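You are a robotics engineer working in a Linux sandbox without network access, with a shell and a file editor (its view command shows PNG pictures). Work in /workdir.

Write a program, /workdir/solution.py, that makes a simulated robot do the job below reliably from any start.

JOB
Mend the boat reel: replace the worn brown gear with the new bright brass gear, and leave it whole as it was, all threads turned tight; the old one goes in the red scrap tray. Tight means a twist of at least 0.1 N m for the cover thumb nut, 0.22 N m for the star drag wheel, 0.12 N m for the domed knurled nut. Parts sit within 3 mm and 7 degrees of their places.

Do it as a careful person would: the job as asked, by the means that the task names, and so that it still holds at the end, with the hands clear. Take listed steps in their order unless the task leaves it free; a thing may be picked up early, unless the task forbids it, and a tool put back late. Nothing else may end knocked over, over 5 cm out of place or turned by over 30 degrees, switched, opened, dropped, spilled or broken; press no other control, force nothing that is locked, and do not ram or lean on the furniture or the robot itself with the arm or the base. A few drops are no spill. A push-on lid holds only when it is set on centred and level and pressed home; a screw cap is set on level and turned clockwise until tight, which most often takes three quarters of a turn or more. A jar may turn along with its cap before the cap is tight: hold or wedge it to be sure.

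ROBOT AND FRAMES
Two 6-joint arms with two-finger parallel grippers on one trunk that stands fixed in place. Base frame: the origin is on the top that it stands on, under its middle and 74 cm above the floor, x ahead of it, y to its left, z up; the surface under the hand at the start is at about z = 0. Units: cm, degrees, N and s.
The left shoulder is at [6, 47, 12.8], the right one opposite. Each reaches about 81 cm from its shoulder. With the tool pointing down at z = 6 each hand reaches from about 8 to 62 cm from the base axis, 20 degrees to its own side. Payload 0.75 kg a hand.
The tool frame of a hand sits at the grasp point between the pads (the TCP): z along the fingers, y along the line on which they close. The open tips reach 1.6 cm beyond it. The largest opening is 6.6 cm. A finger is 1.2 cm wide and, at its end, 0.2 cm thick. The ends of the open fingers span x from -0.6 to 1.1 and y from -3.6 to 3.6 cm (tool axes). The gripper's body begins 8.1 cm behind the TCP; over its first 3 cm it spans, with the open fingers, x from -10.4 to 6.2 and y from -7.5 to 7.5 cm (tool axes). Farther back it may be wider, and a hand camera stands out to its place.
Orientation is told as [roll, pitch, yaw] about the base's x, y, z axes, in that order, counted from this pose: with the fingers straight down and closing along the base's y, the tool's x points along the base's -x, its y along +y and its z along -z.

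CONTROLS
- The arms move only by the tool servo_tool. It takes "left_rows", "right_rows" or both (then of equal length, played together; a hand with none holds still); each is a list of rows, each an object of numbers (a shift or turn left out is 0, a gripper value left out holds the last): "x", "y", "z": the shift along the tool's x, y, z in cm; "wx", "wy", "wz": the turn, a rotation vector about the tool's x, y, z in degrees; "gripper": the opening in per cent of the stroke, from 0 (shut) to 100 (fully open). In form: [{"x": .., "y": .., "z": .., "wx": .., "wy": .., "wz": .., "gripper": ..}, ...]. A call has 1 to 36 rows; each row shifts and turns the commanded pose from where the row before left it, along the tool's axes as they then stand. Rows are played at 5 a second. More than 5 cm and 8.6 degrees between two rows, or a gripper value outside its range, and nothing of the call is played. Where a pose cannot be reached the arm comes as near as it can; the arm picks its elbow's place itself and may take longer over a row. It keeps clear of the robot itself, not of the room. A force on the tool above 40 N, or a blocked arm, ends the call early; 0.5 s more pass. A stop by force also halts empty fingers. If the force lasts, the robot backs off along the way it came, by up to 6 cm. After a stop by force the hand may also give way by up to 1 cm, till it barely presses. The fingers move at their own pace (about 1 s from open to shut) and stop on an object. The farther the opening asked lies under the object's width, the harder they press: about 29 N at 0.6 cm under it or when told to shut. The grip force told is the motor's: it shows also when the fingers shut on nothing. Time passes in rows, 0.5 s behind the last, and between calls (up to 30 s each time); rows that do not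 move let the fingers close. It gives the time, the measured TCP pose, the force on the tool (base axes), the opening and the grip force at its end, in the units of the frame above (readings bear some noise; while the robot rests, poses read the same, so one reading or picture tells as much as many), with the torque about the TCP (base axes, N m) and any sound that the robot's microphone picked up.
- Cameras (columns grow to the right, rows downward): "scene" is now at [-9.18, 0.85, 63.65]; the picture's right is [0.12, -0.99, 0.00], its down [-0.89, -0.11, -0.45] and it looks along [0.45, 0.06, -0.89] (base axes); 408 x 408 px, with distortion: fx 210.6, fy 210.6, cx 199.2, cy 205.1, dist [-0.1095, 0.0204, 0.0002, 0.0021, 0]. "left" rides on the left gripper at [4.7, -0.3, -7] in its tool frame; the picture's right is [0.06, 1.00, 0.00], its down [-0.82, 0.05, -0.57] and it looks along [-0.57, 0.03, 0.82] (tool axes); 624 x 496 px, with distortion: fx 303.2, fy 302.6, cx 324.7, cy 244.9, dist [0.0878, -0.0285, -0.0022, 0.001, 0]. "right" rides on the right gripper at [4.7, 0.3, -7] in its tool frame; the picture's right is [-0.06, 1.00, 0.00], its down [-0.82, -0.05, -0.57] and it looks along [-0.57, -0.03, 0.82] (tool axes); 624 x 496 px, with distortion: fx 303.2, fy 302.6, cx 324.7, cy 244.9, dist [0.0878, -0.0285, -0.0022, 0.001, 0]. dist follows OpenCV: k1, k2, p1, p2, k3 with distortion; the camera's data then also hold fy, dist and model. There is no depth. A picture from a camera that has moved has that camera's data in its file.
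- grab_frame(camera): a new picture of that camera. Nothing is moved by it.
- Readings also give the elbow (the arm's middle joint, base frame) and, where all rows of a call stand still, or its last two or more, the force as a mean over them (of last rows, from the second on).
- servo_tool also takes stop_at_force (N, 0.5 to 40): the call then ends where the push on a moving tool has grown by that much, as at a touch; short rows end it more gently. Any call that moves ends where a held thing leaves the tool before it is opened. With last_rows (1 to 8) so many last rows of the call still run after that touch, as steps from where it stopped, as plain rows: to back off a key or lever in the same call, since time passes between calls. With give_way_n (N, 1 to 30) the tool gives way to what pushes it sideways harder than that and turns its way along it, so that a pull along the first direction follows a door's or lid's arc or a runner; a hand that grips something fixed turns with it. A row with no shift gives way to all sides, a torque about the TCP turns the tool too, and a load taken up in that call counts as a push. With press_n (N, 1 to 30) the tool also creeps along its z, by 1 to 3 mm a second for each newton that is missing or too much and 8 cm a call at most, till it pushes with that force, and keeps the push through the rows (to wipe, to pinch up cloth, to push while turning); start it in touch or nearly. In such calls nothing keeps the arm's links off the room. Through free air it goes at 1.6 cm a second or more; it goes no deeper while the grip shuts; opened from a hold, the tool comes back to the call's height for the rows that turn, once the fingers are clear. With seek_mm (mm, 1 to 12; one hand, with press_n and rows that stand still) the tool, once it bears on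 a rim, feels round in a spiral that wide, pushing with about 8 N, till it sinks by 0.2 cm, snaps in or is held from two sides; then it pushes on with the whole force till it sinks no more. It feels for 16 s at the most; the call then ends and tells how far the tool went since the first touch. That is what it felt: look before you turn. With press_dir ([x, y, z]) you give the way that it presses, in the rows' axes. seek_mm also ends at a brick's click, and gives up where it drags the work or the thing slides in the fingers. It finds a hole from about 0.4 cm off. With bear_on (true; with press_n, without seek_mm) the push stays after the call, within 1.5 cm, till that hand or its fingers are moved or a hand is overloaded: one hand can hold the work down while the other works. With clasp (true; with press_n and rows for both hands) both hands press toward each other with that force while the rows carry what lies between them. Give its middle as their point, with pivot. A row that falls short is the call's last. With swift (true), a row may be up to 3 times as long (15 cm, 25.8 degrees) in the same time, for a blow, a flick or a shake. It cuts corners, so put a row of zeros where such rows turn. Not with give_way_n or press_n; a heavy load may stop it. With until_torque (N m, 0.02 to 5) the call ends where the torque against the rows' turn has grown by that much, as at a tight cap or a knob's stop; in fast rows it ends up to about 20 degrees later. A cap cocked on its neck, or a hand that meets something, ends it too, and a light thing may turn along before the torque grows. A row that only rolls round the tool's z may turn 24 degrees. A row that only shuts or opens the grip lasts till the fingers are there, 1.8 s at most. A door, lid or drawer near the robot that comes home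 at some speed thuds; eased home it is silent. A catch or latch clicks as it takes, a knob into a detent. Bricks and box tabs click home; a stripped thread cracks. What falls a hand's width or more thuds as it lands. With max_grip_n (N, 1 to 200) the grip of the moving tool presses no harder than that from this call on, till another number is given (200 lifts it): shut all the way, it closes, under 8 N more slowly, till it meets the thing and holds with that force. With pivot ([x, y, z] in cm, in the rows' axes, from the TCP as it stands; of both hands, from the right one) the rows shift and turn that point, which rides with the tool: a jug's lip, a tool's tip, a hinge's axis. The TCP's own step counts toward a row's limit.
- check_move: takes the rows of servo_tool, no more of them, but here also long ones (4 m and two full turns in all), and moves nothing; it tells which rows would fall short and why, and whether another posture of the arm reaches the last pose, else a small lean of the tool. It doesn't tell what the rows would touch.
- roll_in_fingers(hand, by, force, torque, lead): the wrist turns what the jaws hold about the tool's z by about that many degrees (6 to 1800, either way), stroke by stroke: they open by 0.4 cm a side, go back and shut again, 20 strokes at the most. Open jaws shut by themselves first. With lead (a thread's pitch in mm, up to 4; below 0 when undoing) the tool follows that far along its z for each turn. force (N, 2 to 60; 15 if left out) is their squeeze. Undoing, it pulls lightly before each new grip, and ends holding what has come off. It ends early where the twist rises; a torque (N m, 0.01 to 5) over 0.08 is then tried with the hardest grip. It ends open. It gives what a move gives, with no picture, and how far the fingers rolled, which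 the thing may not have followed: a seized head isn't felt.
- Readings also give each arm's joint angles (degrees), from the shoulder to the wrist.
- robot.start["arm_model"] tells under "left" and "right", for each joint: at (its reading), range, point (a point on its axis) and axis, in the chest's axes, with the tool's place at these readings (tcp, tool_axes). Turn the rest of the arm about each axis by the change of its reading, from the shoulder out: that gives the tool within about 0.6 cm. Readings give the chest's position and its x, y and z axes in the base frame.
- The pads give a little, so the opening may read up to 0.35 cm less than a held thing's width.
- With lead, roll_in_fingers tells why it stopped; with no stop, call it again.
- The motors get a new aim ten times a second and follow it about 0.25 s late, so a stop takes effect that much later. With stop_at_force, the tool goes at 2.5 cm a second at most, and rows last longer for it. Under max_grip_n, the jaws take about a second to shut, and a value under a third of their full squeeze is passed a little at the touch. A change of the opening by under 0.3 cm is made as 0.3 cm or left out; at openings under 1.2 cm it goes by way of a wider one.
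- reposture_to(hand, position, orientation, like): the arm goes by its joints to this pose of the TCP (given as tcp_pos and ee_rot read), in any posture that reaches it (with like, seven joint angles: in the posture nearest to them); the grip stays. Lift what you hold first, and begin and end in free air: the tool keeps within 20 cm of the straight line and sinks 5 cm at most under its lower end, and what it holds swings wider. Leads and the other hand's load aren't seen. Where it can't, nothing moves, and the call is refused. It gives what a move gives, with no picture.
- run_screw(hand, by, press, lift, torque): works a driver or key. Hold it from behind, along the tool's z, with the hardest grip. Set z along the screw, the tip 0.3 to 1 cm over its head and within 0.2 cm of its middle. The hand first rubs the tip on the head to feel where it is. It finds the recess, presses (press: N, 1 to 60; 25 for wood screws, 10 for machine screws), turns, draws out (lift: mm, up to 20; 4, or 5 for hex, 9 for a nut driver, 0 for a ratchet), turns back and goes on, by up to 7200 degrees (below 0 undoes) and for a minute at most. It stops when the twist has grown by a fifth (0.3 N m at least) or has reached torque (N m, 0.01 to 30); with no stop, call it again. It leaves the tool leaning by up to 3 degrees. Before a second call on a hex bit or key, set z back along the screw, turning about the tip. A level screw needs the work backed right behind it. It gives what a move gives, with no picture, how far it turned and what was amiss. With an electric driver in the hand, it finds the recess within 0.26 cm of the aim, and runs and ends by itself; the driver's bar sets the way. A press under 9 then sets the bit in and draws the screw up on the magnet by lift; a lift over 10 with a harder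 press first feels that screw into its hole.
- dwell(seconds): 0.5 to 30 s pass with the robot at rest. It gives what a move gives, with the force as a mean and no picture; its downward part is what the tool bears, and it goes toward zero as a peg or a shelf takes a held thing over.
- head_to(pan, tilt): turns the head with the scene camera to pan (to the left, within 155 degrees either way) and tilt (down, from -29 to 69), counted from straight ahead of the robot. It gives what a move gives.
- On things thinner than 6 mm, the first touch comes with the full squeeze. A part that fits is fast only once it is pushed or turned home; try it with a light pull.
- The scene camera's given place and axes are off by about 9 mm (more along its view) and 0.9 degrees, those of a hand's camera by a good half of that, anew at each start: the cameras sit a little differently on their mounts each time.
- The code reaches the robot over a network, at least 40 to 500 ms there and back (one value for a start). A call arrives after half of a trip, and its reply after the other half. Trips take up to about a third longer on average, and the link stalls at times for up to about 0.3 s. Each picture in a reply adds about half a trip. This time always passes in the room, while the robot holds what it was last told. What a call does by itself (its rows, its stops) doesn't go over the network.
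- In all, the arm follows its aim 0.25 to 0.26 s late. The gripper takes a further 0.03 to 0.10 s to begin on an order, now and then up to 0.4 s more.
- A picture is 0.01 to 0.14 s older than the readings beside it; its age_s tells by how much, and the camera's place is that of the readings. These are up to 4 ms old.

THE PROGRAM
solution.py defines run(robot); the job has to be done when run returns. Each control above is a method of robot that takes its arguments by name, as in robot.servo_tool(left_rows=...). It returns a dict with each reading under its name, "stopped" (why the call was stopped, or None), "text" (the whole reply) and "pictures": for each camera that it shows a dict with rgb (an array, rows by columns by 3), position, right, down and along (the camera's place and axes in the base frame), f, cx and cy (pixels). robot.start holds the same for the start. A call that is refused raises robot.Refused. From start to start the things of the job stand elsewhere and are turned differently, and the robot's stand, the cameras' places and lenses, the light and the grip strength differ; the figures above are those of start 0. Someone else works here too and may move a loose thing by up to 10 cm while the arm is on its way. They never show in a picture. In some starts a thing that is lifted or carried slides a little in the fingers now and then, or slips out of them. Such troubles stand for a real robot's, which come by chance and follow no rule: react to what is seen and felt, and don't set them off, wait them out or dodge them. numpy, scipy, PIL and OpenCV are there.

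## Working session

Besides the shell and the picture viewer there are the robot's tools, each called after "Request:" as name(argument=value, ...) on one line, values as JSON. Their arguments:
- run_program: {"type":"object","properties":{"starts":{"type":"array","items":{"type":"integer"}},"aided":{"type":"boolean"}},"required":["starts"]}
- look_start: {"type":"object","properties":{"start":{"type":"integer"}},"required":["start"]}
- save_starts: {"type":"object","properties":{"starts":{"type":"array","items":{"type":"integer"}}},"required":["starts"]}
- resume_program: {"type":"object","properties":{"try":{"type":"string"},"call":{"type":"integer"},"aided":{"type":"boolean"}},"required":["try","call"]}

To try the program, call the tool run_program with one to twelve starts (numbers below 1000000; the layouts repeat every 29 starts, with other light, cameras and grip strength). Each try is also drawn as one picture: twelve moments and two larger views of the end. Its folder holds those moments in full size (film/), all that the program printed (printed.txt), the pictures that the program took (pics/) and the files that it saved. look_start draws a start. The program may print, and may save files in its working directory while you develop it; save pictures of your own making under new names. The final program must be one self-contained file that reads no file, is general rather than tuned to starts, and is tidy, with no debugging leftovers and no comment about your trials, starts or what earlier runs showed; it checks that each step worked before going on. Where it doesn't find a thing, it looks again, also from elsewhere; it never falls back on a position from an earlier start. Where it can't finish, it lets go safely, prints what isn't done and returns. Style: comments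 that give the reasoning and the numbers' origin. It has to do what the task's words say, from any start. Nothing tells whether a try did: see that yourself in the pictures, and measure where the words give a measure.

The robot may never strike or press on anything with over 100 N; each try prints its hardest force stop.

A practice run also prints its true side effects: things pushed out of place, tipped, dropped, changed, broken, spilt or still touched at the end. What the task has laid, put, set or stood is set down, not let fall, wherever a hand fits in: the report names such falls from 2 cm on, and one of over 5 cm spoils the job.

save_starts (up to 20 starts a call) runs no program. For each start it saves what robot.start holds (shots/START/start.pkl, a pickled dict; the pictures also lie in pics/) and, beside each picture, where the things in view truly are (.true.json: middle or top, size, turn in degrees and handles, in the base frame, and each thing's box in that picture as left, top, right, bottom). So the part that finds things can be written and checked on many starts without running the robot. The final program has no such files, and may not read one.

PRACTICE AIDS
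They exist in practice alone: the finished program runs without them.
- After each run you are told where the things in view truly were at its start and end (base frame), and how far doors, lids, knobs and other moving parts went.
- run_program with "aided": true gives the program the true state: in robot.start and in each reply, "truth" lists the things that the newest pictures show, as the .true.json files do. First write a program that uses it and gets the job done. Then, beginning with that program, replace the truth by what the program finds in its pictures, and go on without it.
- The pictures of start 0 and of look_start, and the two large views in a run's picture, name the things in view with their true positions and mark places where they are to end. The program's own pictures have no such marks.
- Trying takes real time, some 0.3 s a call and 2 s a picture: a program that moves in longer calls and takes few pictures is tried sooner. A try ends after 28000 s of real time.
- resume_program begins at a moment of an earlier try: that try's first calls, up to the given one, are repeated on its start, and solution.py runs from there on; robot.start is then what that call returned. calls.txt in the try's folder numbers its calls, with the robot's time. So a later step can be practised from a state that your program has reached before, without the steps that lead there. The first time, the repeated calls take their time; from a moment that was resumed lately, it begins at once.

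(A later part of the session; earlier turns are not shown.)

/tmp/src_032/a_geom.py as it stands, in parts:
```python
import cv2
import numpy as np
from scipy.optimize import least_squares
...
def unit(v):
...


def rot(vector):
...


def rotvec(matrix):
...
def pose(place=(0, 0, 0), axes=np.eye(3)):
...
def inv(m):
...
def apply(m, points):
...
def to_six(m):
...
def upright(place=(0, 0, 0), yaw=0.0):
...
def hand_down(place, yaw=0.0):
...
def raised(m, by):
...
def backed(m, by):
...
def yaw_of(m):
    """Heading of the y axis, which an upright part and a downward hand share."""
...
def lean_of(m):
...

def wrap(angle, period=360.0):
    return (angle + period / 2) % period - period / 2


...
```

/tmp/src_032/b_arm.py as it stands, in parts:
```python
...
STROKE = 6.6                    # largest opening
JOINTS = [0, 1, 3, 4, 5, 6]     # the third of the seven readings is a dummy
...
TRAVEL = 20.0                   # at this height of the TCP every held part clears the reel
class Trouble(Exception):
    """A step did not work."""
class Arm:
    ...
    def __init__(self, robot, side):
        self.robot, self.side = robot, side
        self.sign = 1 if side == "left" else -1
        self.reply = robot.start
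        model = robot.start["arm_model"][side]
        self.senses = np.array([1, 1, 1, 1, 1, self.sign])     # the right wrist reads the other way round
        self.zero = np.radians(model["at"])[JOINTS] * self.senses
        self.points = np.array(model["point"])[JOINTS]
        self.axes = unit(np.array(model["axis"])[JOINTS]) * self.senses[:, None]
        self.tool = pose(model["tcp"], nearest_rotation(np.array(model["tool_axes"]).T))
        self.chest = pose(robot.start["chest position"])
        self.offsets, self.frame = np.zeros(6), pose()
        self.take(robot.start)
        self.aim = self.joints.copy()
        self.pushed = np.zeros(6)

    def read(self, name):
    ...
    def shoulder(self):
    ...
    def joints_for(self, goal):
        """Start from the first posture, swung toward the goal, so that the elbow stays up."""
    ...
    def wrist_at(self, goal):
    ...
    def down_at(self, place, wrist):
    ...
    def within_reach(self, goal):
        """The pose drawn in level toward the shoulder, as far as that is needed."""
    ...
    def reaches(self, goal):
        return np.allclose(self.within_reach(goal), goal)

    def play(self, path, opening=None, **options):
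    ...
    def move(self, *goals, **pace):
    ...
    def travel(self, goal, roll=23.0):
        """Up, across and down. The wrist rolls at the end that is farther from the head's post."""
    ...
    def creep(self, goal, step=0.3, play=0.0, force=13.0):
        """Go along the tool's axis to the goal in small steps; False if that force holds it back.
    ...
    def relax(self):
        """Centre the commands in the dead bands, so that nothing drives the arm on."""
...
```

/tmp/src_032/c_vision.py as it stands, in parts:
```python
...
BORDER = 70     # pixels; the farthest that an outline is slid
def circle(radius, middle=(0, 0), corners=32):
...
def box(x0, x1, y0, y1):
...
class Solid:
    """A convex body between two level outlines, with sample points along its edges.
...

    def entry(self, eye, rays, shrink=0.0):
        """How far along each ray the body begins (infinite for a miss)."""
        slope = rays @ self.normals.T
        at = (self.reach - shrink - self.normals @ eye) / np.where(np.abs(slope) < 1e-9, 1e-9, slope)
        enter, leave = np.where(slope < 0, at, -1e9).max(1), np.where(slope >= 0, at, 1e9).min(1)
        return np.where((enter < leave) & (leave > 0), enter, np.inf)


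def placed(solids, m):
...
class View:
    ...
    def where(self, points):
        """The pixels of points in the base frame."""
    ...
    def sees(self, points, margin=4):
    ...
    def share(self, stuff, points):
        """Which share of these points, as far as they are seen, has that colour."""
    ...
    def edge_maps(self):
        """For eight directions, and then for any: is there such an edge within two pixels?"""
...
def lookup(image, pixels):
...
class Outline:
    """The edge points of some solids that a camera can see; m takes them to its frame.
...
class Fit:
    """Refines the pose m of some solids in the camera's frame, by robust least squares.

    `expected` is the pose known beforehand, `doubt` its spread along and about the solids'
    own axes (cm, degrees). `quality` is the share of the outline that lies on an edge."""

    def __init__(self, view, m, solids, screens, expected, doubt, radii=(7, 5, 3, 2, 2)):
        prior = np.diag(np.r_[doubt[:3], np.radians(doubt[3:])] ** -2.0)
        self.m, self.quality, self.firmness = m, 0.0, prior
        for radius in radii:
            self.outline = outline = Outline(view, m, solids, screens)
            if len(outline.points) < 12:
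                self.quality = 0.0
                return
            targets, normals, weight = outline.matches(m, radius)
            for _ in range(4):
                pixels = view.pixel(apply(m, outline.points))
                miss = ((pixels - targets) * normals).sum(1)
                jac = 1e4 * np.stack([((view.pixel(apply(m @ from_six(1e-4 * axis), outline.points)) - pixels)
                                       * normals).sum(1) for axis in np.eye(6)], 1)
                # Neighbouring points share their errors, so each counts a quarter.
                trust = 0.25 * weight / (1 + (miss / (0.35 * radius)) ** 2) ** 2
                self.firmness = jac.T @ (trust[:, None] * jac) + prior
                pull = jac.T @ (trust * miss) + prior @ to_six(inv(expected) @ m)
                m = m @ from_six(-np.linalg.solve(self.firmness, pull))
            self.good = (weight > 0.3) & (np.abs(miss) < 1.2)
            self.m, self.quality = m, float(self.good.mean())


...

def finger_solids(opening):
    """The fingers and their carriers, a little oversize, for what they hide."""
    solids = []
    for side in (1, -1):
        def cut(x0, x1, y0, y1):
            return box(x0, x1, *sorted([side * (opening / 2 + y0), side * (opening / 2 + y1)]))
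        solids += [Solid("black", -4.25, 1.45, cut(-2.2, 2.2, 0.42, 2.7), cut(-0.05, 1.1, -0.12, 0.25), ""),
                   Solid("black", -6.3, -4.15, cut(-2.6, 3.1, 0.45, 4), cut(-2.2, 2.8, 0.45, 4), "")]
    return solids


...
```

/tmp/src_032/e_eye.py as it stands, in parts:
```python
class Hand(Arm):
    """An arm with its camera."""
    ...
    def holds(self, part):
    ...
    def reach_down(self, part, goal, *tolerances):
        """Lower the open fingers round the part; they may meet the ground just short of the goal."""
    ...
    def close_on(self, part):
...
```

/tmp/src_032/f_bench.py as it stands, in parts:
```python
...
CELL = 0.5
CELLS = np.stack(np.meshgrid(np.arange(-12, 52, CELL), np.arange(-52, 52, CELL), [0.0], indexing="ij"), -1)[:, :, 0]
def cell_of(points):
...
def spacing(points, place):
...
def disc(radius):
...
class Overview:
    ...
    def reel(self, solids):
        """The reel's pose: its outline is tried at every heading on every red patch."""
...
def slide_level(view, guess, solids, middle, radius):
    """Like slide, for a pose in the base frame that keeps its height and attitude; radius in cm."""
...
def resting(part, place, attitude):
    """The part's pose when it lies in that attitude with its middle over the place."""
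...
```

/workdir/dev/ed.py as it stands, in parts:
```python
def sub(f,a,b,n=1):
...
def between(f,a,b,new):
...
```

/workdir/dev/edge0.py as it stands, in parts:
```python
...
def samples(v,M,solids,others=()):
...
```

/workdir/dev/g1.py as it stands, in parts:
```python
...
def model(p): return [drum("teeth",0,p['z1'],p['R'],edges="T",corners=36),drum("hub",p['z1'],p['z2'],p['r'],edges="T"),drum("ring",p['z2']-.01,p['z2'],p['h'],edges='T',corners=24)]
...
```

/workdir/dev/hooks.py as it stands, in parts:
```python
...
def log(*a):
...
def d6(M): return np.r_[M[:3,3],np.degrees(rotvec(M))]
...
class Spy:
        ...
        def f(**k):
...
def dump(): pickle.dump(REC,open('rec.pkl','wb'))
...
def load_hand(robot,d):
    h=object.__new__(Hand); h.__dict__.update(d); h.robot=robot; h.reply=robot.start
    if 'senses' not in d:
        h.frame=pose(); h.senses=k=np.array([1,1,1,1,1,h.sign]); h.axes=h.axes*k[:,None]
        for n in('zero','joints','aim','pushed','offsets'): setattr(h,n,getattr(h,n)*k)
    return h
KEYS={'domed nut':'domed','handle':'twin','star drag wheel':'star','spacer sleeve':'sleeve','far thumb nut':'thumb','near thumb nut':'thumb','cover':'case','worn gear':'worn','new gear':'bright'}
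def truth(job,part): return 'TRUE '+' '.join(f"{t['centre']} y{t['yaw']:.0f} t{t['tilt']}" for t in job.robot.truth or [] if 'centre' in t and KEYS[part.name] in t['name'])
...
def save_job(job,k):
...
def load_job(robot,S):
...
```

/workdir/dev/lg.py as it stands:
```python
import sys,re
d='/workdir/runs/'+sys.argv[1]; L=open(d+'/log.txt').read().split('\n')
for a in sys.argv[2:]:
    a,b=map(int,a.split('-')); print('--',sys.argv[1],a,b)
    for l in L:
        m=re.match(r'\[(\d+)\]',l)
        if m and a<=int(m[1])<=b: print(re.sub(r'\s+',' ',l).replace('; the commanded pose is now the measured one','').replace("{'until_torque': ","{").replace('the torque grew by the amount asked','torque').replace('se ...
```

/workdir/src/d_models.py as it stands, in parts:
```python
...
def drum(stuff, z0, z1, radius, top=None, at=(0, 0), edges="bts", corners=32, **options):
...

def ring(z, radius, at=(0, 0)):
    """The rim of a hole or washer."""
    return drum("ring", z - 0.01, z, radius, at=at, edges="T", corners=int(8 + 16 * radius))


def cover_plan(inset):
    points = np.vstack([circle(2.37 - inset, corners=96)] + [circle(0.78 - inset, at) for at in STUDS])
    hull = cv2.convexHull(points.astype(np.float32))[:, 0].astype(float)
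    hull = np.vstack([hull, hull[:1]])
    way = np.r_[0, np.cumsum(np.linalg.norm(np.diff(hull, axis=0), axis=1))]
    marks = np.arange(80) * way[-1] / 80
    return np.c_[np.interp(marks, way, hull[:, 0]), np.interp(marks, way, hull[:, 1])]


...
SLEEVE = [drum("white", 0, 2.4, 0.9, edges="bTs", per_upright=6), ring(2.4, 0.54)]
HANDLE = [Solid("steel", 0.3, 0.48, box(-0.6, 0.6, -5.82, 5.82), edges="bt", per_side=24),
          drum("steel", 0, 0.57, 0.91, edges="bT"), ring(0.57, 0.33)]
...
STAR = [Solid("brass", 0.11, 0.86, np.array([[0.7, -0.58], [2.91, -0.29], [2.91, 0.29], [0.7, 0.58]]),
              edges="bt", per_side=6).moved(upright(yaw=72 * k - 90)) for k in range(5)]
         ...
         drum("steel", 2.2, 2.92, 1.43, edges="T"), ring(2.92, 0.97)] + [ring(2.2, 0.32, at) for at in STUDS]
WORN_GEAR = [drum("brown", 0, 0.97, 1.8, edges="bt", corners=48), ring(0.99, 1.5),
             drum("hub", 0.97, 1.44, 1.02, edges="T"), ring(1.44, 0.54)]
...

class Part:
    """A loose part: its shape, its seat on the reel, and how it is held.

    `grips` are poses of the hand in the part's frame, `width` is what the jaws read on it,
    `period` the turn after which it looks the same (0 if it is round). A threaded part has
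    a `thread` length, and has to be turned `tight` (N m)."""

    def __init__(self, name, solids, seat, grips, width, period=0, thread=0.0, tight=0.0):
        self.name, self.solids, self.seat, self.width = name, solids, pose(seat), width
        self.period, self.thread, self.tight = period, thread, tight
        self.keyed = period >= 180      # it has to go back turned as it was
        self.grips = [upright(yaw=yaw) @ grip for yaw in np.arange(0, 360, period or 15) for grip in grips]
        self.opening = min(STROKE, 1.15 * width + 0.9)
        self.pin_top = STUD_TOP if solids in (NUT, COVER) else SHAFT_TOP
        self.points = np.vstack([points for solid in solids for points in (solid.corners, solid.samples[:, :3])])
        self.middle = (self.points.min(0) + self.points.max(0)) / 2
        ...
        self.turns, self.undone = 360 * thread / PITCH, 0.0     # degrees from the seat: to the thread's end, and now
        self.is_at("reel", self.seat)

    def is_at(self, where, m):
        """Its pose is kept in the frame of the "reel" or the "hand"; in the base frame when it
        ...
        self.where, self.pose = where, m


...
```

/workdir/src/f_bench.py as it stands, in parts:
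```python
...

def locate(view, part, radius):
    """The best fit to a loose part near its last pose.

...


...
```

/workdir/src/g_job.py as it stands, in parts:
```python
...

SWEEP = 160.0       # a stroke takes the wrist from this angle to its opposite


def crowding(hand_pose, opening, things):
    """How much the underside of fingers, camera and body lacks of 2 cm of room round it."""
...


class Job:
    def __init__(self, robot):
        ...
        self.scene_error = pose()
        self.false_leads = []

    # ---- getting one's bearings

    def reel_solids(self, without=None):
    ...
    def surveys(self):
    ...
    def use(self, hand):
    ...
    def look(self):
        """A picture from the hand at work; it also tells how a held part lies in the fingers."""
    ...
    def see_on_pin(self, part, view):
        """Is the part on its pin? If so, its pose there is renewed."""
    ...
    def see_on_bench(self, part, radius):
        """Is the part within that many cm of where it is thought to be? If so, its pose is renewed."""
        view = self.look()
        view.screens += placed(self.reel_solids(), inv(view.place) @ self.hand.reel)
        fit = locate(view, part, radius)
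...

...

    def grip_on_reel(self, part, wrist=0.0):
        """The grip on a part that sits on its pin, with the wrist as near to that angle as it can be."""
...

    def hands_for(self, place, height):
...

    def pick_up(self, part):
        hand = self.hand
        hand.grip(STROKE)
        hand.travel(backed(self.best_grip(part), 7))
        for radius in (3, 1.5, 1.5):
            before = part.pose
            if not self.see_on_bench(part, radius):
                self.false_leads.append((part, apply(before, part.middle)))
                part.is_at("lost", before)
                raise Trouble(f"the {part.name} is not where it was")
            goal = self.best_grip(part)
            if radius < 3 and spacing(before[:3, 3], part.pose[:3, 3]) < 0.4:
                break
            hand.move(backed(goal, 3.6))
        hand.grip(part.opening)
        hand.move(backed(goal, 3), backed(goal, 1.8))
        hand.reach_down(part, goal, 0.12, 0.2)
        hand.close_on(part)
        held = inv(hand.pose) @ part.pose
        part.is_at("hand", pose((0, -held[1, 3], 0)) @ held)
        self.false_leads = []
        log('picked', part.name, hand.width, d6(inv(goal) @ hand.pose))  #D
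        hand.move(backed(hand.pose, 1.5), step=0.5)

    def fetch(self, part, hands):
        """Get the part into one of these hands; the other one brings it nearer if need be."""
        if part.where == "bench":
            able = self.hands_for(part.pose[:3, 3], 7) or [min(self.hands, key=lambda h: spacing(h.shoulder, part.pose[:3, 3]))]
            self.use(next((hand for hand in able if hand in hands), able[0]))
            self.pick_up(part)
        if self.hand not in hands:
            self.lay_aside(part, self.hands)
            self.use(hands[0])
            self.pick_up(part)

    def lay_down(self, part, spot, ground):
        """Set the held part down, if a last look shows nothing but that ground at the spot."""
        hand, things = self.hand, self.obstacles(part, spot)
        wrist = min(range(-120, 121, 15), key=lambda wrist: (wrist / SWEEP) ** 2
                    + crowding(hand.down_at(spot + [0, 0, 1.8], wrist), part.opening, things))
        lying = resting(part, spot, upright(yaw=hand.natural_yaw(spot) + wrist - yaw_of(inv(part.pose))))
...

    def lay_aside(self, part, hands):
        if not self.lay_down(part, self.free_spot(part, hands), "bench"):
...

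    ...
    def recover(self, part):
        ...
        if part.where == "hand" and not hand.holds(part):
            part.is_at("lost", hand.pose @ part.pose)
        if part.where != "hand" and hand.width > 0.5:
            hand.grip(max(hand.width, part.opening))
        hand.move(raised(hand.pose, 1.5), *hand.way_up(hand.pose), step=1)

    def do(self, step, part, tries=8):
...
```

View /tmp/a.png

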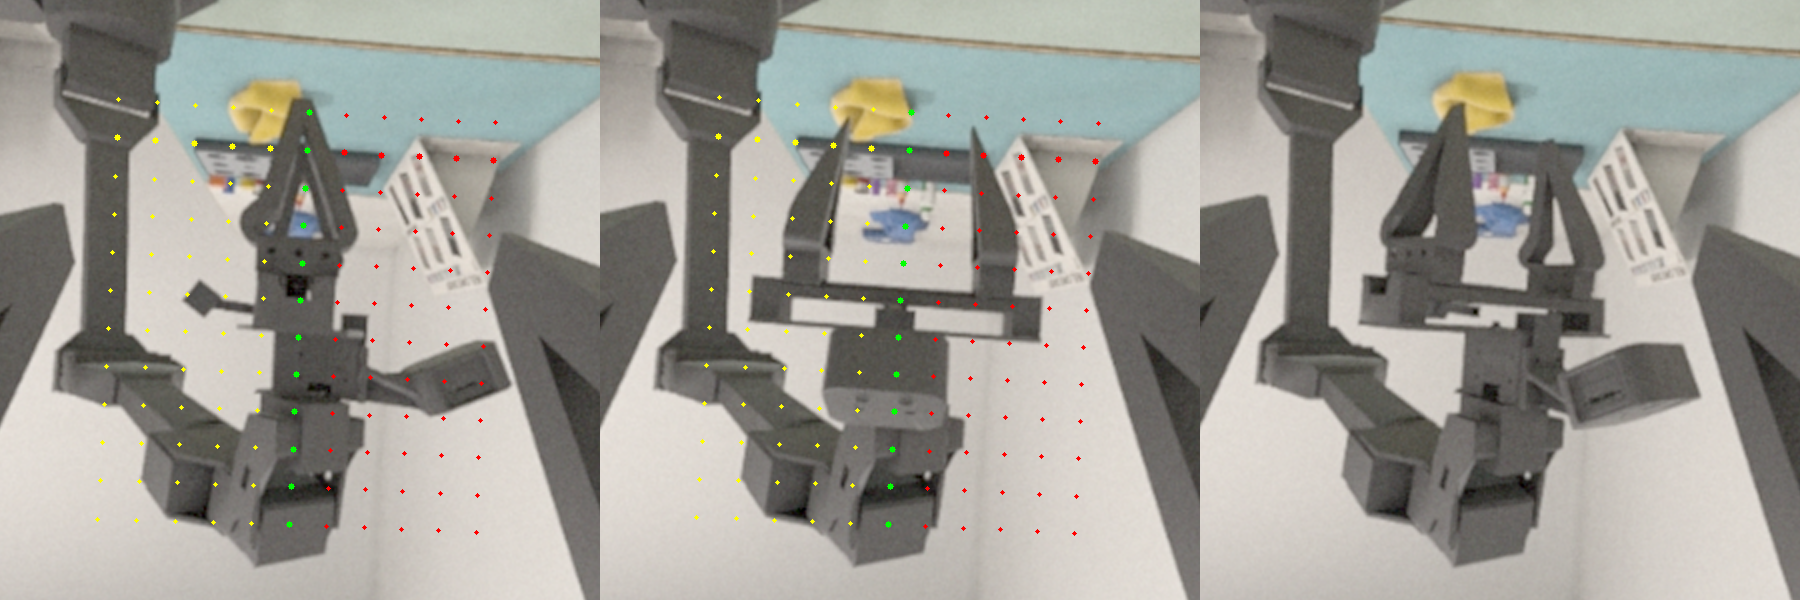

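```bash
cd /workdir && cat > /tmp/e.py <<'E'
exec(open('/workdir/dev/ed.py').read())
# geometry
sub('a_geom.py','''def wrap(angle''','''def settled(m):
    """The nearest attitude in which a thing lies still: upright, on its side or upside down."""
    over = np.radians(wrap(lean_of(m), 90))
    return pose(axes=rot(over * unit(np.cross(m[:3, 2], [0, 0, 1]))) @ m[:3, :3])


def wrap(angle''')
# arm
sub('b_arm.py','''        self.points = np.array(model["point"])[JOINTS]
''','''        self.limits = np.radians(np.array(model["range"])[JOINTS] + [6, -6])
        self.limits[4, 0] = np.radians(15)      # a straight wrist would make the forearm whirl
        self.points = np.array(model["point"])[JOINTS]
''')
sub('b_arm.py','''        return np.allclose(self.within_reach(goal), goal)
''','''        joints, (low, high) = self.joints_for(goal)[:5], self.limits[:5].T
        return np.allclose(self.within_reach(goal), goal) and bool(((low < joints) & (joints < high)).all())
''')
# vision
sub('c_vision.py','''    def entry(self, eye''','''    def gaps(self, points):
        """About how far the points lie outside the body."""
        return (points @ self.normals.T - self.reach).max(1)

    def entry(self, eye''')
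sub('c_vision.py','''own axes (cm, degrees). `quality` is the share of the outline that lies on an edge."""''','''own axes (cm, degrees). `quality` is the share of the outline that lies on an edge; where
    glare has whitened the picture, a missing edge counts less. `evidence` also grows with the
    length of the outline, so that a model gains by every hole or hub that it gets right."""''')
sub('c_vision.py','self.m, self.quality, self.firmness = m, 0.0, prior','self.m, self.quality, self.evidence, self.firmness = m, 0.0, 0.0, prior')
sub('c_vision.py','''                self.quality = 0.0
                return''','''                return''')
sub('c_vision.py','''            self.good = (weight > 0.3) & (np.abs(miss) < 1.2)
            self.m, self.quality = m, float(self.good.mean())
''','''        self.good = good = (weight > 0.3) & (np.abs(miss) < 1.2)
        count = len(good) - 0.5 * (~good & (lookup(view.rgb, pixels[None])[0].min(1) > 245)).sum()
        self.m, self.quality, self.evidence = m, good.sum() / count, good.sum() / (count + 25)
''')
# models
between('d_models.py','def ring(','def cover_plan','''def ring(z, radius, at=(0, 0), edges="T"):
    """The rim of a hole or washer, on a top ("T") or an underside ("B")."""
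    return drum("ring", z - 0.01, z, radius, at=at, edges=edges, corners=int(8 + 16 * radius))


''')
between('d_models.py','DOME = ','HANDLE = ','''DOME = [drum("brass", -0.05, 1.25, 1.02, edges="Bts", per_upright=5), drum("brass", 1.25, 1.5, 1.02, 0.6, edges="ts"),
        ring(-0.05, 0.42, edges="B")]
NUT = [drum("steel", 0.27, 1.37, 1.01, edges="BTs"), ring(1.37, 0.29),
       drum("hub", 0, 0.27, 0.51, edges="B", corners=20), ring(0, 0.27, edges="B")]
SLEEVE = [drum("white", 0, 2.4, 0.9, edges="BTs", per_upright=6), ring(2.4, 0.54), ring(0, 0.54, edges="B")]
''')
between('d_models.py','WORN_GEAR = ','class Part','''WORN_GEAR = [drum("brown", 0, 0.97, 1.8, edges="Bt", corners=48), ring(0.99, 1.5),
             drum("hub", 0.97, 1.44, 1.02, edges="T"), ring(1.44, 0.54), ring(0, 0.54, edges="B")]
NEW_GEAR = [drum("teeth", 0, 1.0, 1.84, edges="T", corners=36), drum("hub", 1.0, 1.48, 0.99, edges="T"), ring(1.48, 0.57),
            drum("teeth", 0, 0.01, 1.78, edges="B", corners=36), ring(0, 0.57, edges="B")]


''')
sub('d_models.py','''        self.is_at("reel", self.seat)
''','''        # Tumbling does not leave the long handle on end; sleeve and star are alike both ways up.
        self.leans = [0, 90, 180][:1 if solids is HANDLE else 2 if solids in (SLEEVE, STAR) else 3]
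        self.tumbled = False
        self.is_at("reel", self.seat)

    def attitudes(self, step):
        """The ways it may lie, at headings that many degrees apart."""
        return [upright(yaw=yaw) @ pose(axes=rot([-np.radians(lean), 0, 0])) for lean in (self.leans if self.tumbled else [0])
                for yaw in np.arange(0, 360 if lean == 90 else self.period or 1, step if lean == 90 else 12)]

    @property
    def skew(self):
        """How far the fingers that hold it are pitched off its axis."""
        return np.degrees(np.arctan2(self.pose[0, 2], -self.pose[2, 2]))
''')
# bench
between('f_bench.py','def locate(',None,'''def floor_under(view, part, m, ledges):
    """The height of what a part lies on; one view of the part itself hardly shows it.

    The colour round it does: the yellow board is 8 mm thick, the red tray's floor 4 mm. A
    fallen part may also lie on one of the ledges (solids)."""
    middle, eye = apply(m, part.middle), view.place[:3, 3]
    low_eye = eye - [0, 0, middle[2] - apply(m, part.points)[:, 2].min()]
    for ledge in sorted(ledges, key=lambda ledge: -ledge.corners[:, 2].max()):
        top = ledge.corners[:, 2].max()
        if ledge.gaps((low_eye + (middle - eye) * (top - low_eye[2]) / (middle - eye)[2])[None])[0] < 0.05:
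            return top, False
    around = np.c_[circle(part.radius + 0.6, middle[:2]), np.full(32, 0.4)]
    yellow, red = (view.share(stuff, around) for stuff in ("brass", "red"))
    return 0.8 * (yellow > 0.5) + 0.4 * (red > 0.5), 0.1 < yellow < 0.9


def locate(view, part, radius, ledges):
    """The best fit to a loose part near its last pose. It may have been turned, it may have
    tumbled, and on the edge of something it may lean."""
    def slid(guess, within):
        return slide_level(view, guess, part.solids, part.middle, within)

    def fit(guess, *doubt):
        m = inv(view.place) @ slid(guess, 1)[0]
        return Fit(view, m, part.solids, view.screens, m, np.array(doubt), (7, 5, 4, 3, 2, 2))

    def lying(rough):
        floor, on_edge = floor_under(view, part, rough, ledges if part.tumbled else [])
        eye, middle = view.place[:3, 3], apply(rough, part.middle)
        middle += (eye - middle) * (floor - apply(rough, part.points)[:, 2].min()) / (eye - middle)[2]
        level = resting(part, [*middle[:2], floor], settled(rough))
        up = np.abs(level[2, :3])       # in the part's own axes
        return fit(level, *(1 - 0.8 * up), *(1 + 14 * up)), level, on_edge

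    rough = slid(part.pose, radius)[0]
    flat, level, on_edge = first = lying(rough)
    if part.tumbled or flat.quality < 0.6:
        place = [*apply(part.pose, part.middle)[:2], apply(part.pose, part.points)[:, 2].min()]
        tries = sorted((slid(resting(part, place, attitude), radius) for attitude in part.attitudes(15)), key=lambda t: -t[1])
        others = [lying(guess) for lean in part.leans for guess in [g for g, _ in tries if abs(lean_of(g) - lean) < 1][:4]]
        flat, level, on_edge = max([first] + others, key=lambda t: t[0].evidence + 0.02 * (t is first))
    if flat.quality > 0.6 and not on_edge:
        return flat
    middle = pose(apply(level, part.middle))
    tilts = [middle @ pose((0, 0, 0.55 * side), rot(0.3 * np.r_[axis, 0])) @ inv(middle) @ level
             for axis in circle(1, corners=6) for side in [1 if apply(level, part.points)[:, 2].min() < 0.6 else -0.4]]
    leaning = [fit(guess, 1, 1, 0.4, 10, 10, 15) for guess in [rough] + tilts]
    return max([flat] + [f for f in leaning if f.quality > 0.55], key=lambda f: f.quality + 0.08 * (f is flat))


def sightings_of(part, view, tiles, allowed):
    """Poses near these points at which the view seems to show the part, the likeliest first;
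    `allowed` marks cells."""
    tiles = tiles[(cv2.dilate(allowed.astype(np.uint8), disc(2))[cell_of(tiles)] > 0) & view.sees(tiles + [0, 0, 1], 10)]
    if not len(tiles):
        return []
    busy = cv2.dilate(np.max(view.edge_maps(), 0), np.ones((25, 25)))
    tiles = tiles[lookup(busy, view.where(tiles)[None] + BORDER)[0] > 0.5]
    tries = [slide_level(view, resting(part, tile, attitude), part.solids, part.middle, 2)
             for tile in tiles for attitude in part.attitudes(40)]
    found = []
    for guess, score in sorted(tries, key=lambda t: -t[1]):
        m, middle = inv(view.place) @ guess, apply(guess, part.middle)
        if score > 0.3 and allowed[cell_of(middle)] and view.sees(middle[None])[0]:
            tint = Outline(view, m, part.solids, view.screens).tint(m)
            if tint > 0.4:
                fit = Fit(view, m, part.solids, view.screens, m, np.array([0.5, 0.5, 0.5, 8, 8, 8]), (4, 3, 2))
                found.append(((score + fit.quality) / 2 * min(1, tint + 0.2), guess))
        if len(found) == 60:
            break
    return sorted(found, key=lambda t: -t[0])

''')
# job
between('g_job.py','def crowding(','class Job','''PITCH_LIMIT = 45    # pitched farther, the hand's bracket would meet the bench
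# Rail, camera, bracket and wrist, as the other hand's camera shows them. Each is drawn out
# backward, so that it also covers the hand's way in.
HAND_SOLIDS = [Solid("black", back, front, box(*sides), edges="") for back, front, sides in (
    (-17, -7, (-2.8, 2.5, -7.5, 7.5)), (-16, -7, (0, 6.2, -1.2, 1.2)), (-21, -10, (-10.8, 0, -2.8, 2.8)), (-31, -10, (-4, 4, -4, 4)))]


def crowding(hand_pose, opening, things):
    """How much the parts of the hand lack of 2 cm of room; things are balls: x, y, z, radius."""
    at = apply(inv(hand_pose), things[:, :3])
    return sum(max(2 - (solid.gaps(at) - things[:, 3]).min(), 0) ** 3 for solid in finger_solids(opening) + HAND_SOLIDS)


def pitched(grip, degrees):
    """Swung about the line through the pads, which hold a part 1.2 cm beyond the TCP."""
    return backed(grip @ pose((0, 0, 1.2), rot([0, np.radians(degrees), 0])), 1.2)


def clear_of(ground, grip):
    """Raised until the corners of the fingertips are off the ground."""
    return raised(grip, max(0, ground - apply(grip, [(-0.6, 0, 1.6), (1.0, 0, 1.5)])[:, 2].min()))


''')
sub('g_job.py','''SWEEP = 160.0       # a stroke takes the wrist from this angle to its opposite


''','''SWEEP = 160.0       # a stroke takes the wrist from this angle to its opposite
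''')
sub('c_vision.py','def finger_solids(opening):','@lru_cache\ndef finger_solids(opening):')
sub('a_geom.py','import cv2\n','from functools import lru_cache\n\nimport cv2\n')
sub('g_job.py','''        self.false_leads = []

    # ---- getting''','''        self.false_leads, self.failed_grips = [], []

    # ---- getting''')
between('g_job.py','''        view = self.look()
        view.screens += placed(self.reel_solids(), inv(view.place) @ self.hand.reel)''','    def grip_on_reel(','''        view, ledges = self.look(), placed(self.reel_solids(), self.hand.reel)
        view.screens += placed(ledges, inv(view.place))
        fit = locate(view, part, radius, ledges)
        found = view.place @ fit.m
        log('onbench', view.name, part.name, round(fit.quality, 2), apply(found, part.middle), 'lean', round(lean_of(found)), truth(self, part))  #D
        unmoved = spacing(found[:3, 3], part.pose[:3, 3]) < 0.6 and not part.tumbled    # then a faint outline will do
        if fit.quality < (0.33 if unmoved else 0.5) or fit.outline.tint(fit.m) < (0.4 if fit.quality > 0.65 else 0.6):
            return False
        part.pose = found
        return True

    def search(self, part):
        """Look for a lost part: on its pin, round where it was last, then all over the bench."""
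        allowed = (~self.overview.foreign | (spacing(CELLS, self.reel[:3, 3]) < 15)) & (self.room_from_parts() > 0.6)
        for place in self.false_leads:
            allowed &= spacing(CELLS, place) > 1.5
        tiles = CELLS[::6, ::6].reshape(-1, 3) + [0, 0, 0.4]
        for solid in placed(self.reel_solids(), self.reel):
            tops = np.c_[tiles[:, :2], np.full(len(tiles), solid.corners[:, 2].max())]
            tiles = np.where((solid.gaps(tops) < 0.05)[:, None], np.maximum(tiles, tops), tiles)

        def views():
            if part.pose is not None:
                last = part.pose[:3, 3]
                for wrist in (0, 120, -120):
                    self.hand.grip(STROKE)
                    self.hand.travel(self.hand.down_at([*last[:2] * max(1, 15 / spacing(last, 0)), TRAVEL], wrist))
                    view = self.look()
                    if spacing(last, self.reel[:3, 3]) < 8 and self.see_on_pin(part, view):
                        return
                    yield view
            for overview in self.surveys():
                yield overview.view
            for hand in self.hands:
                self.use(hand)
                for x in (4, 18, 32):
                    hand.travel(hand_down((x, 20 * hand.sign, 26)))
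                    yield self.look()

        leads = []
        for view in views():
            view.screens += placed(self.reel_solids(), inv(view.place) @ self.reel)
            found = sightings_of(part, view, tiles, allowed)[:1]
            log('search', part.name, getattr(view, 'name', 'scene'), [(round(float(s), 2), m[:3, 3], round(lean_of(m))) for s, m in found], truth(self, part))  #D
            leads = sorted(leads + found, key=lambda lead: -lead[0])
            if leads and leads[0][0] > 0.62:
                break
        if part.where == "lost" and leads:
            part.is_at("bench", leads[0][1])
        if part.where == "lost":
            raise Trouble(f"the {part.name} is nowhere to be seen")

    # ---- choosing places and grips

    def room_from_parts(self):
        points = [point for p in self.parts if p.where == "bench" for point in apply(p.pose, p.points[::6])]
        return np.min([spacing(CELLS, point) for point in points + [0]], 0)

    def free_spot(self, part, hands):
        """Bare bench that these hands reach, with room for the part, the fingers and the hand."""
        room = cv2.distanceTransform(self.overview.bare.astype(np.uint8), cv2.DIST_L2, 5) * CELL
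        room = np.minimum(room, self.room_from_parts() - 0.7)
        # The hand's body sweeps 10.4 cm round its axis, 9.7 cm above the fingertips; the leaflet
        # stands behind the reel. A pitched hand takes all the room that it can get.
        shaft, wanted = self.reel[:3, 3], 1.3 if abs(part.skew) < 25 else 6
        tall = np.vstack([apply(self.reel, solid.corners[::4]) for solid in self.reel_solids()])
        margins = [room - max(part.radius, 2.6), spacing(CELLS, 0) - 13, shaft[0] + 7 - CELLS[..., 0], np.full(room.shape, wanted)]
        margins += [spacing(CELLS, point) - 10.4 for point in tall[tall[:, 2] > 9.7]]
        for hand in hands:
            margins += [spacing(CELLS, hand.shoulder) - 17, (56.5 - spacing(CELLS, hand.shoulder)) * wanted / 1.3]
        merit = np.min(margins, 0) - 0.01 * spacing(CELLS, shaft) - 0.05 * room
        log('spot', part.name, CELLS.reshape(-1, 3)[merit.argmax()], np.min(margins, 0).ravel()[merit.argmax()])  #D
        return CELLS.reshape(-1, 3)[merit.argmax()]

    def obstacles(self, part, place):
        """What stands round a part at that place, as balls: the head's post, the arms' feet, the
        reel, the other parts, and whatever else covers the bench (a board, the tray, a leaflet)."""
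        balls = [(0, 0, z, 3) for z in range(0, 45, 3)] + [(*point, 0.5, 0.5) for point in circle(4.8)]
        balls += [(*hand.shoulder[:2], z, 9) for hand in self.hands for z in (0, 6, 12)]
        points = [apply(self.reel, np.vstack([solid.corners, solid.samples[:, :3]])[::3]) for solid in self.reel_solids()]
        points += [apply(p.pose, p.points[::5]) for p in self.parts if p.where == "bench" and p is not part]
        away, covered = spacing(CELLS, place), ~self.overview.bare
        foreign = self.overview.foreign & (spacing(CELLS, self.reel[:3, 3]) > 15) & (away < 28)
        points += [CELLS[covered & (away > part.radius + 1) & (away < 6)] + [0, 0, 0.5],
                   CELLS[covered & (away > 7) & (away < 18)][::7] + [0, 0, 1.5]]
        points = np.vstack(points + [CELLS[foreign][::11] + [0, 0, z] for z in (6, 14)])
        return np.vstack([balls, np.c_[points, np.full(len(points), 0.3)]])

    def easiest(self, options, part, things):
        """Of (cost, hand poses) the first pose of the option that is in reach and least crowded."""
        hand, best, choice = self.hand, np.inf, None
        for cost, goals in sorted(options, key=lambda option: option[0]):
            for goal in goals:
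                wrist = (abs(hand.wrist_at(goal)) + 180 - lean_of(goal)) / SWEEP
                if cost < best:
                    cost += wrist ** 2 + 100 * (wrist > 1) + crowding(goal, part.opening, things)
            if cost < best:
                cost += 100 * sum(not hand.reaches(backed(goal, by)) for goal in goals for by in (0, 4))
            if cost < best:
                best, choice = cost, goals[0]
        log('easiest', round(best, 1), round(180 - lean_of(choice)), round(hand.wrist_at(choice)))  #D
        return choice

    def best_grip(self, part):
        """Along the part's axis if that can be; else pitched, so as to stand it up in few goes."""
        hand, lying, middle = self.hand, part.pose, apply(part.pose, part.middle)
        if abs(wrap(lean_of(lying), 90)) < 7:
            lying = pose(middle) @ settled(lying) @ pose(-part.middle)
        ground, options = apply(lying, part.points)[:, 2].min(), []
        for grip in part.grips:
            wrist = part.keyed * abs(hand.wrist_at(hand.reel @ part.seat @ grip)) / SWEEP
            for skew in range(-180, 180, 15):
                goal = pitched(lying @ grip, skew)
                lean, goes = 180 - lean_of(goal), (skew != 0) + np.ceil((abs(skew) - PITCH_LIMIT) / 90)
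                if lean < PITCH_LIMIT + 1 and abs(goal[2, 1]) < (0.5 if skew == 0 else 0.25):
                    options.append((wrist ** 2 + 100 * (wrist > 1) + 4 * goes + lean / 60, [clear_of(ground, goal)]))
        if not options:
            raise Trouble(f"the {part.name} lies so that it cannot be gripped")
        options = [(cost + 10 * sum(np.linalg.norm(rotvec(inv(failed) @ goals[0])) < 0.4 for failed in self.failed_grips), goals)
                   for cost, goals in options]
        return self.easiest(options, part, self.obstacles(part, middle))

    def best_release(self, part, spot):
        """Where the hand sets its part down as near to upright as it can. If that is on its
        side, there has to be room for the grip that then stands it up."""
        hand, options = self.hand, []
        left_over = 90 * np.sign(part.skew) * np.ceil((abs(part.skew) - PITCH_LIMIT - 10) / 90)
        for wrist in range(-120, 121, 15):
            level = hand.down_at(spot + [0, 0, 2], wrist)
            lying = resting(part, spot, settled(pitched(level, part.skew - left_over) @ part.pose))
            later = [pitched(level, -PITCH_LIMIT * np.sign(left_over))] if left_over else []
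            options.append((0, [clear_of(spot[2], lying @ inv(part.pose))] + later))
        return self.easiest(options, part, self.obstacles(part, spot))

''')
between('g_job.py','    def pick_up(','    def lay_aside(','''    def pick_up(self, part):
        hand = self.hand
        hand.grip(STROKE)
        goal = self.best_grip(part)
        hand.travel(hand_down(goal[:3, 3] + [0, 0, 7], yaw_of(goal)))
        for radius in (3, 1.5, 1.5, 1.5):
            if not self.see_on_bench(part, radius):
                self.false_leads.append(apply(part.pose, part.middle))
                part.is_at("lost", part.pose)
                raise Trouble(f"the {part.name} is not where it was")
            goal, before = self.best_grip(part), goal
            if radius < 3 and np.abs(to_six(inv(before) @ goal)).max() < 0.4:
                break
            if abs(hand.wrist_at(goal) - hand.wrist_at(before)) > 30 or lean_of(inv(before) @ goal) > 30:
                hand.travel(backed(goal, 3.6))
            else:
                hand.move(backed(goal, 3.6))
        self.failed_grips.append(goal)
        hand.grip(part.opening)
        hand.move(backed(goal, 3), backed(goal, 1.8))
        hand.reach_down(part, goal, 0.12, 0.2)
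        hand.close_on(part)
        held = inv(hand.pose) @ part.pose
        part.is_at("hand", pose((0, -apply(held, part.middle)[1], 0)) @ held)
        self.false_leads, self.failed_grips = [], []
        log('picked', part.name, hand.width, d6(inv(goal) @ hand.pose), 'skew', round(part.skew))  #D
        hand.move(raised(hand.pose, 1.5), step=0.5)

    def fetch(self, part, hands):
        """Get the part into one of these hands, held along its axis. If need be the other hand
        brings it nearer, and it is set down and taken anew until it stands upright."""
        for _ in range(6):
            if part.where == "bench":
                able = self.hands_for(part.pose[:3, 3], 7) or [min(self.hands, key=lambda h: spacing(h.shoulder, part.pose[:3, 3]))]
                self.use(next((hand for hand in able if hand in hands), able[0]))
                self.pick_up(part)
            askew = abs(part.skew) > 10
            if self.hand in hands and not askew:
                return
            self.lay_aside(part, [self.hand] if self.hand in hands or abs(part.skew) > 25 else self.hands)
        raise Trouble(f"the {part.name} does not stay upright")

    def lay_down(self, part, spot, ground):
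        """Set the held part down, if a last look shows nothing but that ground at the spot."""
        hand = self.hand
        goal = self.best_release(part, spot)
        lying = goal @ part.pose
        hand.travel(hand_down(goal[:3, 3] + [0, 0, 9], yaw_of(goal)), roll=12)
        if self.look().share(ground, CELLS[spacing(CELLS, spot) < min(part.radius + 1.5, 4)] + [0, 0, spot[2]]) < 0.85:
            return False
        goal = clear_of(spot[2], lying @ inv(part.pose))
        hand.move(backed(goal, 4), backed(goal, 1.8), step=1.5)
        if hand.holds(part) and hand.creep(backed(goal, 0.5), 0.45):
            hand.creep(backed(goal, -0.05), 0.2, play=1, force=10)
        if not hand.holds(part):
            raise Trouble(f"the {part.name} has slipped")
        released = hand.pose @ part.pose
        if hand.pose[2, 3] > goal[2, 3] + 0.9:
            return False
        hand.relax()
        part.tumbled = abs(part.skew) > 25
        part.is_at("bench", resting(part, [*apply(released, part.middle)[:2], spot[2]], settled(released)))
        hand.grip(part.opening)
        hand.move(backed(hand.pose, 1.5), backed(hand.pose, 4), step=1)
        log('laid', part.name, d6(released))  #D
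        self.see_on_bench(part, 1.5)
        return True

''')
sub('g_job.py','''            part.is_at("lost", hand.pose @ part.pose)
''','''            part.is_at("lost", hand.pose @ part.pose)
        part.tumbled |= part.where == "lost"
''')
sub('/workdir/dev/hooks.py',"    if 'senses' not in d:","    h.limits=Hand(robot.first,h.side).limits if 0 else np.radians(np.array([[-175,175],[-104,70],[2,178],[-175,175],[9,126],[-175,175]])+[6,-6])\n    if 'senses' not in d:")
E
python3 /tmp/e.py; cat > dev/t_right.py <<'E'
def true_of(job,part,near):
    c=[t for t in job.robot.truth or [] if 'centre' in t and KEYS[part.name] in t['name']]
    return min(c,key=lambda t:spacing(np.array(t['centre']),near)) if c else None
def run(robot):
    robot=Spy(robot); S=pickle.loads(STATE_BYTES); job=load_job(robot,S)
    for part in [job.stack[k] for k in (6,5,3,4,0)]+[job.worn]:
        part.tumbled=True; log('STEP',part.name)
        try: job.do(job.remove if part is not job.worn else job.scrap,part,4)
        except Trouble as e: log('GAVE UP',e)
        dump()
    save_job(job,'end')
E
./mk.sh dev/t_right.py; python3 dev/embed.py runs/035_start28/state_end.pkl; grep CHECKP runs/035_start28/log.txt; tail -1 runs/035_start28/calls.txt
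```

```text
[858] CHECKPOINT end t 1014.7
858 1014.7 s servo_tool
```

Request:
resume_program(try="runs/035_start28", call=858, aided=true)

```text
start 28: the program ran to its end; ended at 1474 s after 230 calls; force stops 1, the hardest at 40 N; side effects: none; picture: runs/037_start28/film.png
truly, at the start (base frame, cm): bright brass gear middle [36.0, -3.1, 0.8], turned -42.0 degrees; gear case cover middle [22.0, 1.0, 9.9], turned -90.0 degrees; twin knob handle middle [22.0, -0.3, 15.6], turned -90.0 degrees; cover thumb nut middle [24.1, 3.8, 11.3], turned -90.0 degrees; cover thumb nut middle [19.9, 3.8, 11.3], turned -90.0 degrees; star drag wheel middle [22.0, -0.5, 13.2], turned -90.0 degrees; domed knurled nut middle [22.0, -0.3, 15.3], turned -90.0 degrees; red scrap tray top [21.3, 18.0, 0.4], turned -90.0 degrees; yellow parts board middle [26.2, -21.0, 0.9], turned -90.0 degrees; red scrap tray middle [21.3, 18.0, 1.1], turned -90.0 degrees; leaflet middle [56.1, -8.4, 13.3], turned -88.0 degrees; surf reel spool middle [30.8, 38.8, 3.0], turned -90.0 degrees; clutch hood middle [20.3, 38.5, 1.7], turned -90.0 degrees
truly, at the end (base frame, cm): bright brass gear middle [36.0, -3.1, 0.8], turned -42.0 degrees; gear case cover middle [-4.8, 20.4, 2.2], turned -112.0 degrees; white spacer sleeve middle [14.6, 22.3, 0.9], turned 153.0 degrees; twin knob handle middle [12.1, 13.8, 1.0], turned -121.0 degrees; cover thumb nut middle [17.3, 26.4, 1.0], turned 29.0 degrees; star drag wheel middle [11.1, 18.1, 0.5], turned -177.0 degrees; domed knurled nut middle [31.8, 44.5, 1.9], turned 145.0 degrees; worn brown gear middle [18.7, 18.1, 1.2], turned -124.0 degrees; red scrap tray top [21.4, 18.8, 0.4], turned -90.0 degrees; red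 scrap tray middle [21.4, 18.8, 1.1], turned -90.0 degrees; clutch hood middle [20.3, 38.5, 1.7], turned -90.0 degrees; surf reel spool middle [30.8, 38.8, 3.0], turned -90.0 degrees; roller clutch middle [19.8, 46.2, 1.6], turned -90.0 degrees; white parts board middle [27.2, 45.0, 0.8], turned -90.0 degrees; yellow parts board middle [26.2, -21.0, 0.9], turned -90.0 degrees; surf reel rotor middle [30.6, 50.6, 3.7], turned -89.0 degrees
```

```bash
cd /workdir && python3 dev/lg.py 037_start28 0-9999 | grep -v "inhand\|easiest\|blocked" | cut -c1-170 | head -80
```

```text
-- 037_start28 0 9999
[858] STEP cover
[861] search cover p0861 [(0.85, array([ 8.62, 27.9 , 0.4 ]), 0)] TRUE [8.5, 29.1, 1.5] y-64 t0
[864] onbench p0864 cover 0.86 [ 8.07 29.04 1.11] lean 1 TRUE [8.5, 29.1, 1.5] y-64 t0
[866] onbench p0866 cover 0.84 [ 8.03 29.11 1.4 ] lean 0 TRUE [8.5, 29.1, 1.5] y-64 t0
[875] picked cover 4.94 [-0.1 -0.01 0.02 0.54 -1.75 -0.09] skew -2
[876] spot cover [-5. 20. 0.] 1.3
[887] laid cover [ -5.45 18.79 0.81 -1.57 0.3 -21.97]
[888] onbench p0888 cover 0.73 [-5.21 20.44 2.22] lean 18 TRUE [-4.8, 20.4, 2.2] y-112 t19
[888] STEP near thumb nut
[891] search near thumb nut p0891 [(0.67, array([-4.14, -0.03, 1.41]), 90)] TRUE [17.3, 26.4, 1.0] y29 t90 [-2.2, 21.6, 0.7] y97 t0
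[893] >> {} left hand out of reach, approached as far as the arm can: row 8 (row 8: the arm would meet the robot's body; short by 2.3 cm and 1.0 degrees)
[893] TROUBLE the left arm was stopped on its way (out of reach)
[897] >> {} left hand out of reach, approached as far as the arm can: row 2 (row 2: the arm would meet the robot's body; short by 2.5 cm and 1.0 degrees)
[897] TROUBLE the left arm was stopped on its way (out of reach)
[899] >> {} left hand out of reach, approached as far as the arm can: row 4 (row 4: the arm would meet the robot's body; short by 0.9 cm and 1.0 degrees)
[901] >> {} left hand out of reach, approached as far as the arm can: row 2 (row 2: the arm would meet the robot's body; short by 2.7 cm and 1.0 degrees)
[901] TROUBLE the left arm was stopped on its way (out of reach)
[905] >> {} left hand out of reach, approached as far as the arm can: row 2 (row 2: the arm would meet the robot's body; short by 2.5 cm and 1.0 degrees)
[905] TROUBLE the left arm was stopped on its way (out of reach)
[907] >> {} left hand out of reach, approached as far as the arm can: row 4 (row 4: the arm would meet the robot's body; short by 0.5 cm and 0.0 degrees)
[907] GAVE UP the left arm was stopped on its way (out of reach)
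[907] STEP spacer sleeve
[909] >> {} left hand out of reach, approached as far as the arm can: row 1 (row 1: the arm would meet the robot's body; short by 0.4 cm and 1.0 degrees)
[909] TROUBLE the left arm was stopped on its way (out of reach)
[911] >> {} left hand out of reach, approached as far as the arm can: row 4 (row 4: the arm would meet the robot's body; short by 1.1 cm and 1.0 degrees)
[914] search spacer sleeve p0914 [(0.78, array([15.62, -2.8 , 1.3 ]), 90)] TRUE [14.6, 22.3, 0.9] y153 t90
[917] onbench p0917 spacer sleeve 0.69 [18.94 -3.46 2.18] lean 95 TRUE [14.6, 22.3, 0.9] y153 t90
[919] onbench p0919 spacer sleeve 0.43 [19.45 -0.68 9.34] lean 90 TRUE [14.6, 22.3, 0.9] y153 t90
[919] TROUBLE the spacer sleeve is not where it was
[921] >> {} stopped in row 4 (left hand): the force on the tool passed its limit at 40 N (the readings are from after the stop)
[924] onpin p0924 spacer sleeve 0.34 [ 0. -0. 1.4 0.86 0.43 0.03] TRUE [14.6, 22.3, 0.9] y153 t90
[924] search spacer sleeve p0924 [(0.65, array([31.33, -2.08, 2.05]), 90)] TRUE [14.6, 22.3, 0.9] y153 t90
[927] onbench p0927 spacer sleeve 0.76 [35.21 -2.8 1.21] lean 0 TRUE [14.6, 22.3, 0.9] y153 t90
[927] TROUBLE the spacer sleeve is not where it was
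[932] search spacer sleeve p0932 [(0.58, array([29.68, 2.45, 9.1 ]), 90)] TRUE [14.6, 22.3, 0.9] y153 t90
[935] search spacer sleeve p0935 [(0.66, array([29.65, 1.82, 9.1 ]), 90)] TRUE [14.6, 22.3, 0.9] y153 t90
[938] onbench p0938 spacer sleeve 0.69 [34.96 -3.08 1.21] lean 0 TRUE [14.6, 22.3, 0.9] y153 t90
[938] TROUBLE the spacer sleeve is not where it was
[940] GAVE UP the spacer sleeve is not where it was
[940] STEP far thumb nut
[943] search far thumb nut p0943 [(0.62, array([16.07, 16.44, 1.41]), 90)] TRUE [17.3, 26.4, 1.0] y29 t90 [-2.2, 21.6, 0.7] y97 t0
[946] onbench p0946 far thumb nut 0.56 [17.29 13.25 1.75] lean 103 TRUE [17.3, 26.4, 1.0] y29 t90 [-2.2, 21.6, 0.7] y97 t0
[946] TROUBLE the far thumb nut is not where it was
[951] search far thumb nut p0951 [(0.67, array([14.81, 21.8 , 1.41]), 90)] TRUE [17.3, 26.4, 1.0] y29 t90 [-2.2, 21.6, 0.7] y97 t0
[954] onbench p0954 far thumb nut 0.59 [16.34 22.67 1.87] lean 97 TRUE [17.3, 26.4, 1.0] y29 t90 [-2.2, 21.6, 0.7] y97 t0
[954] TROUBLE the far thumb nut is not where it was
[959] search far thumb nut p0959 [(0.73, array([16.47, 26.91, 1.41]), 90)] TRUE [17.3, 26.4, 1.0] y29 t90 [-2.2, 21.6, 0.7] y97 t0
[962] onbench p0962 far thumb nut 0.76 [16.55 21.78 1.4 ] lean 90 TRUE [17.3, 26.4, 1.0] y29 t90 [-2.2, 21.6, 0.7] y97 t0
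[962] TROUBLE the far thumb nut is not where it was
[967] search far thumb nut p0967 [(0.62, array([16.53, 7.61, 1.41]), 90)] TRUE [17.3, 26.4, 1.0] y29 t90 [-2.2, 21.6, 0.7] y97 t0
[970] onbench p0970 far thumb nut 0.63 [16.16 8.22 1.51] lean 89 TRUE [17.3, 26.4, 1.0] y29 t90 [-2.2, 21.6, 0.7] y97 t0
[972] onbench p0972 far thumb nut 0.46 [15.93 8.82 1.02] lean 90 TRUE [17.3, 26.4, 1.0] y29 t90 [-2.2, 21.6, 0.7] y97 t0
[972] TROUBLE the far thumb nut is not where it was
[974] GAVE UP the far thumb nut is not where it was
[974] STEP domed nut
[977] search domed nut p0977 [(0.92, array([ 7.58, 14.71, 1.9 ]), 180)] TRUE [8.0, 14.7, 0.8] y2 t180
[980] onbench p0980 domed nut 0.87 [ 7.47 14.68 0.82] lean 180 TRUE [8.0, 14.7, 0.8] y2 t180
[982] onbench p0982 domed nut 0.93 [ 7.43 14.66 0.82] lean 180 TRUE [8.0, 14.7, 0.8] y2 t180
[994] picked domed nut 1.98 [-0.05 0.08 -0.05 -0.18 -0.15 0.08] skew -180
[995] spot domed nut [-6. 31. 0.] 2.9
[1010] laid domed nut [ -5.98 30.91 1.53 12.73 -178.6 1.95]
[1011] onbench p1011 domed nut 0.89 [-5.98 30.84 0.82] lean 180 TRUE [-5.6, 30.8, 0.8] y-168 t180
[1014] onbench p1014 domed nut 0.84 [-5.97 30.83 0.82] lean 180 TRUE [-5.6, 30.8, 0.8] y-168 t180
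[1016] onbench p1016 domed nut 0.91 [-5.98 30.74 0.85] lean 180 TRUE [-5.6, 30.8, 0.8] y-168 t180
[1019] onbench p1019 domed nut 0.89 [-5.94 30.81 0.85] lean 180 TRUE [-5.6, 30.8, 0.8] y-168 t180
[1031] picked domed nut 1.98 [-0.14 0.05 -0.06 -0.2 -1.18 -0.14] skew -136
[1032] spot domed nut [-6. 31. 0.] 2.9
[1035] >> {} left hand out of reach, approached as far as the arm can: row 23 (row 23: the arm would meet the robot's body; short by 0.4 cm and 5.0 degrees)
[1036] >> {} left hand out of reach, approached as far as the arm can: row 1 (row 1: the arm would meet the robot's body; short by 0.7 cm and 6.0 degrees)
[1040] TROUBLE something lies where the domed nut was to go
[1041] spot domed nut [ 9. 27. 0.] 3.21447412001767
[1044] >> {} left hand out of reach, approached as far as the arm can: row 22 (row 22: the arm would meet the robot's body; short by 0.4 cm and 4.0 degrees)
[1045] >> {} left hand out of reach, approached as far as the arm can: row 1 (row 1: the arm would meet the robot's body; short by 0.7 cm and 6.0 degrees)
[1049] TROUBLE something lies where the domed nut was to go
[1050] spot domed nut [ 9. 27. 0.] 3.21447412001767
[1053] >> {} left hand out of reach, approached as far as the arm can: row 22 (row 22: the arm would meet the robot's body; short by 0.3 cm and 4.0 degrees)
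[1054] >> {} left hand out of reach, approached as far as the arm can: row 1 (row 1: the arm would meet the robot's body; short by 0.6 cm and 5.0 degrees)
[1058] TROUBLE something lies where the domed nut was to go
[1059] spot domed nut [ 9. 27. 0.] 3.21447412001767
```

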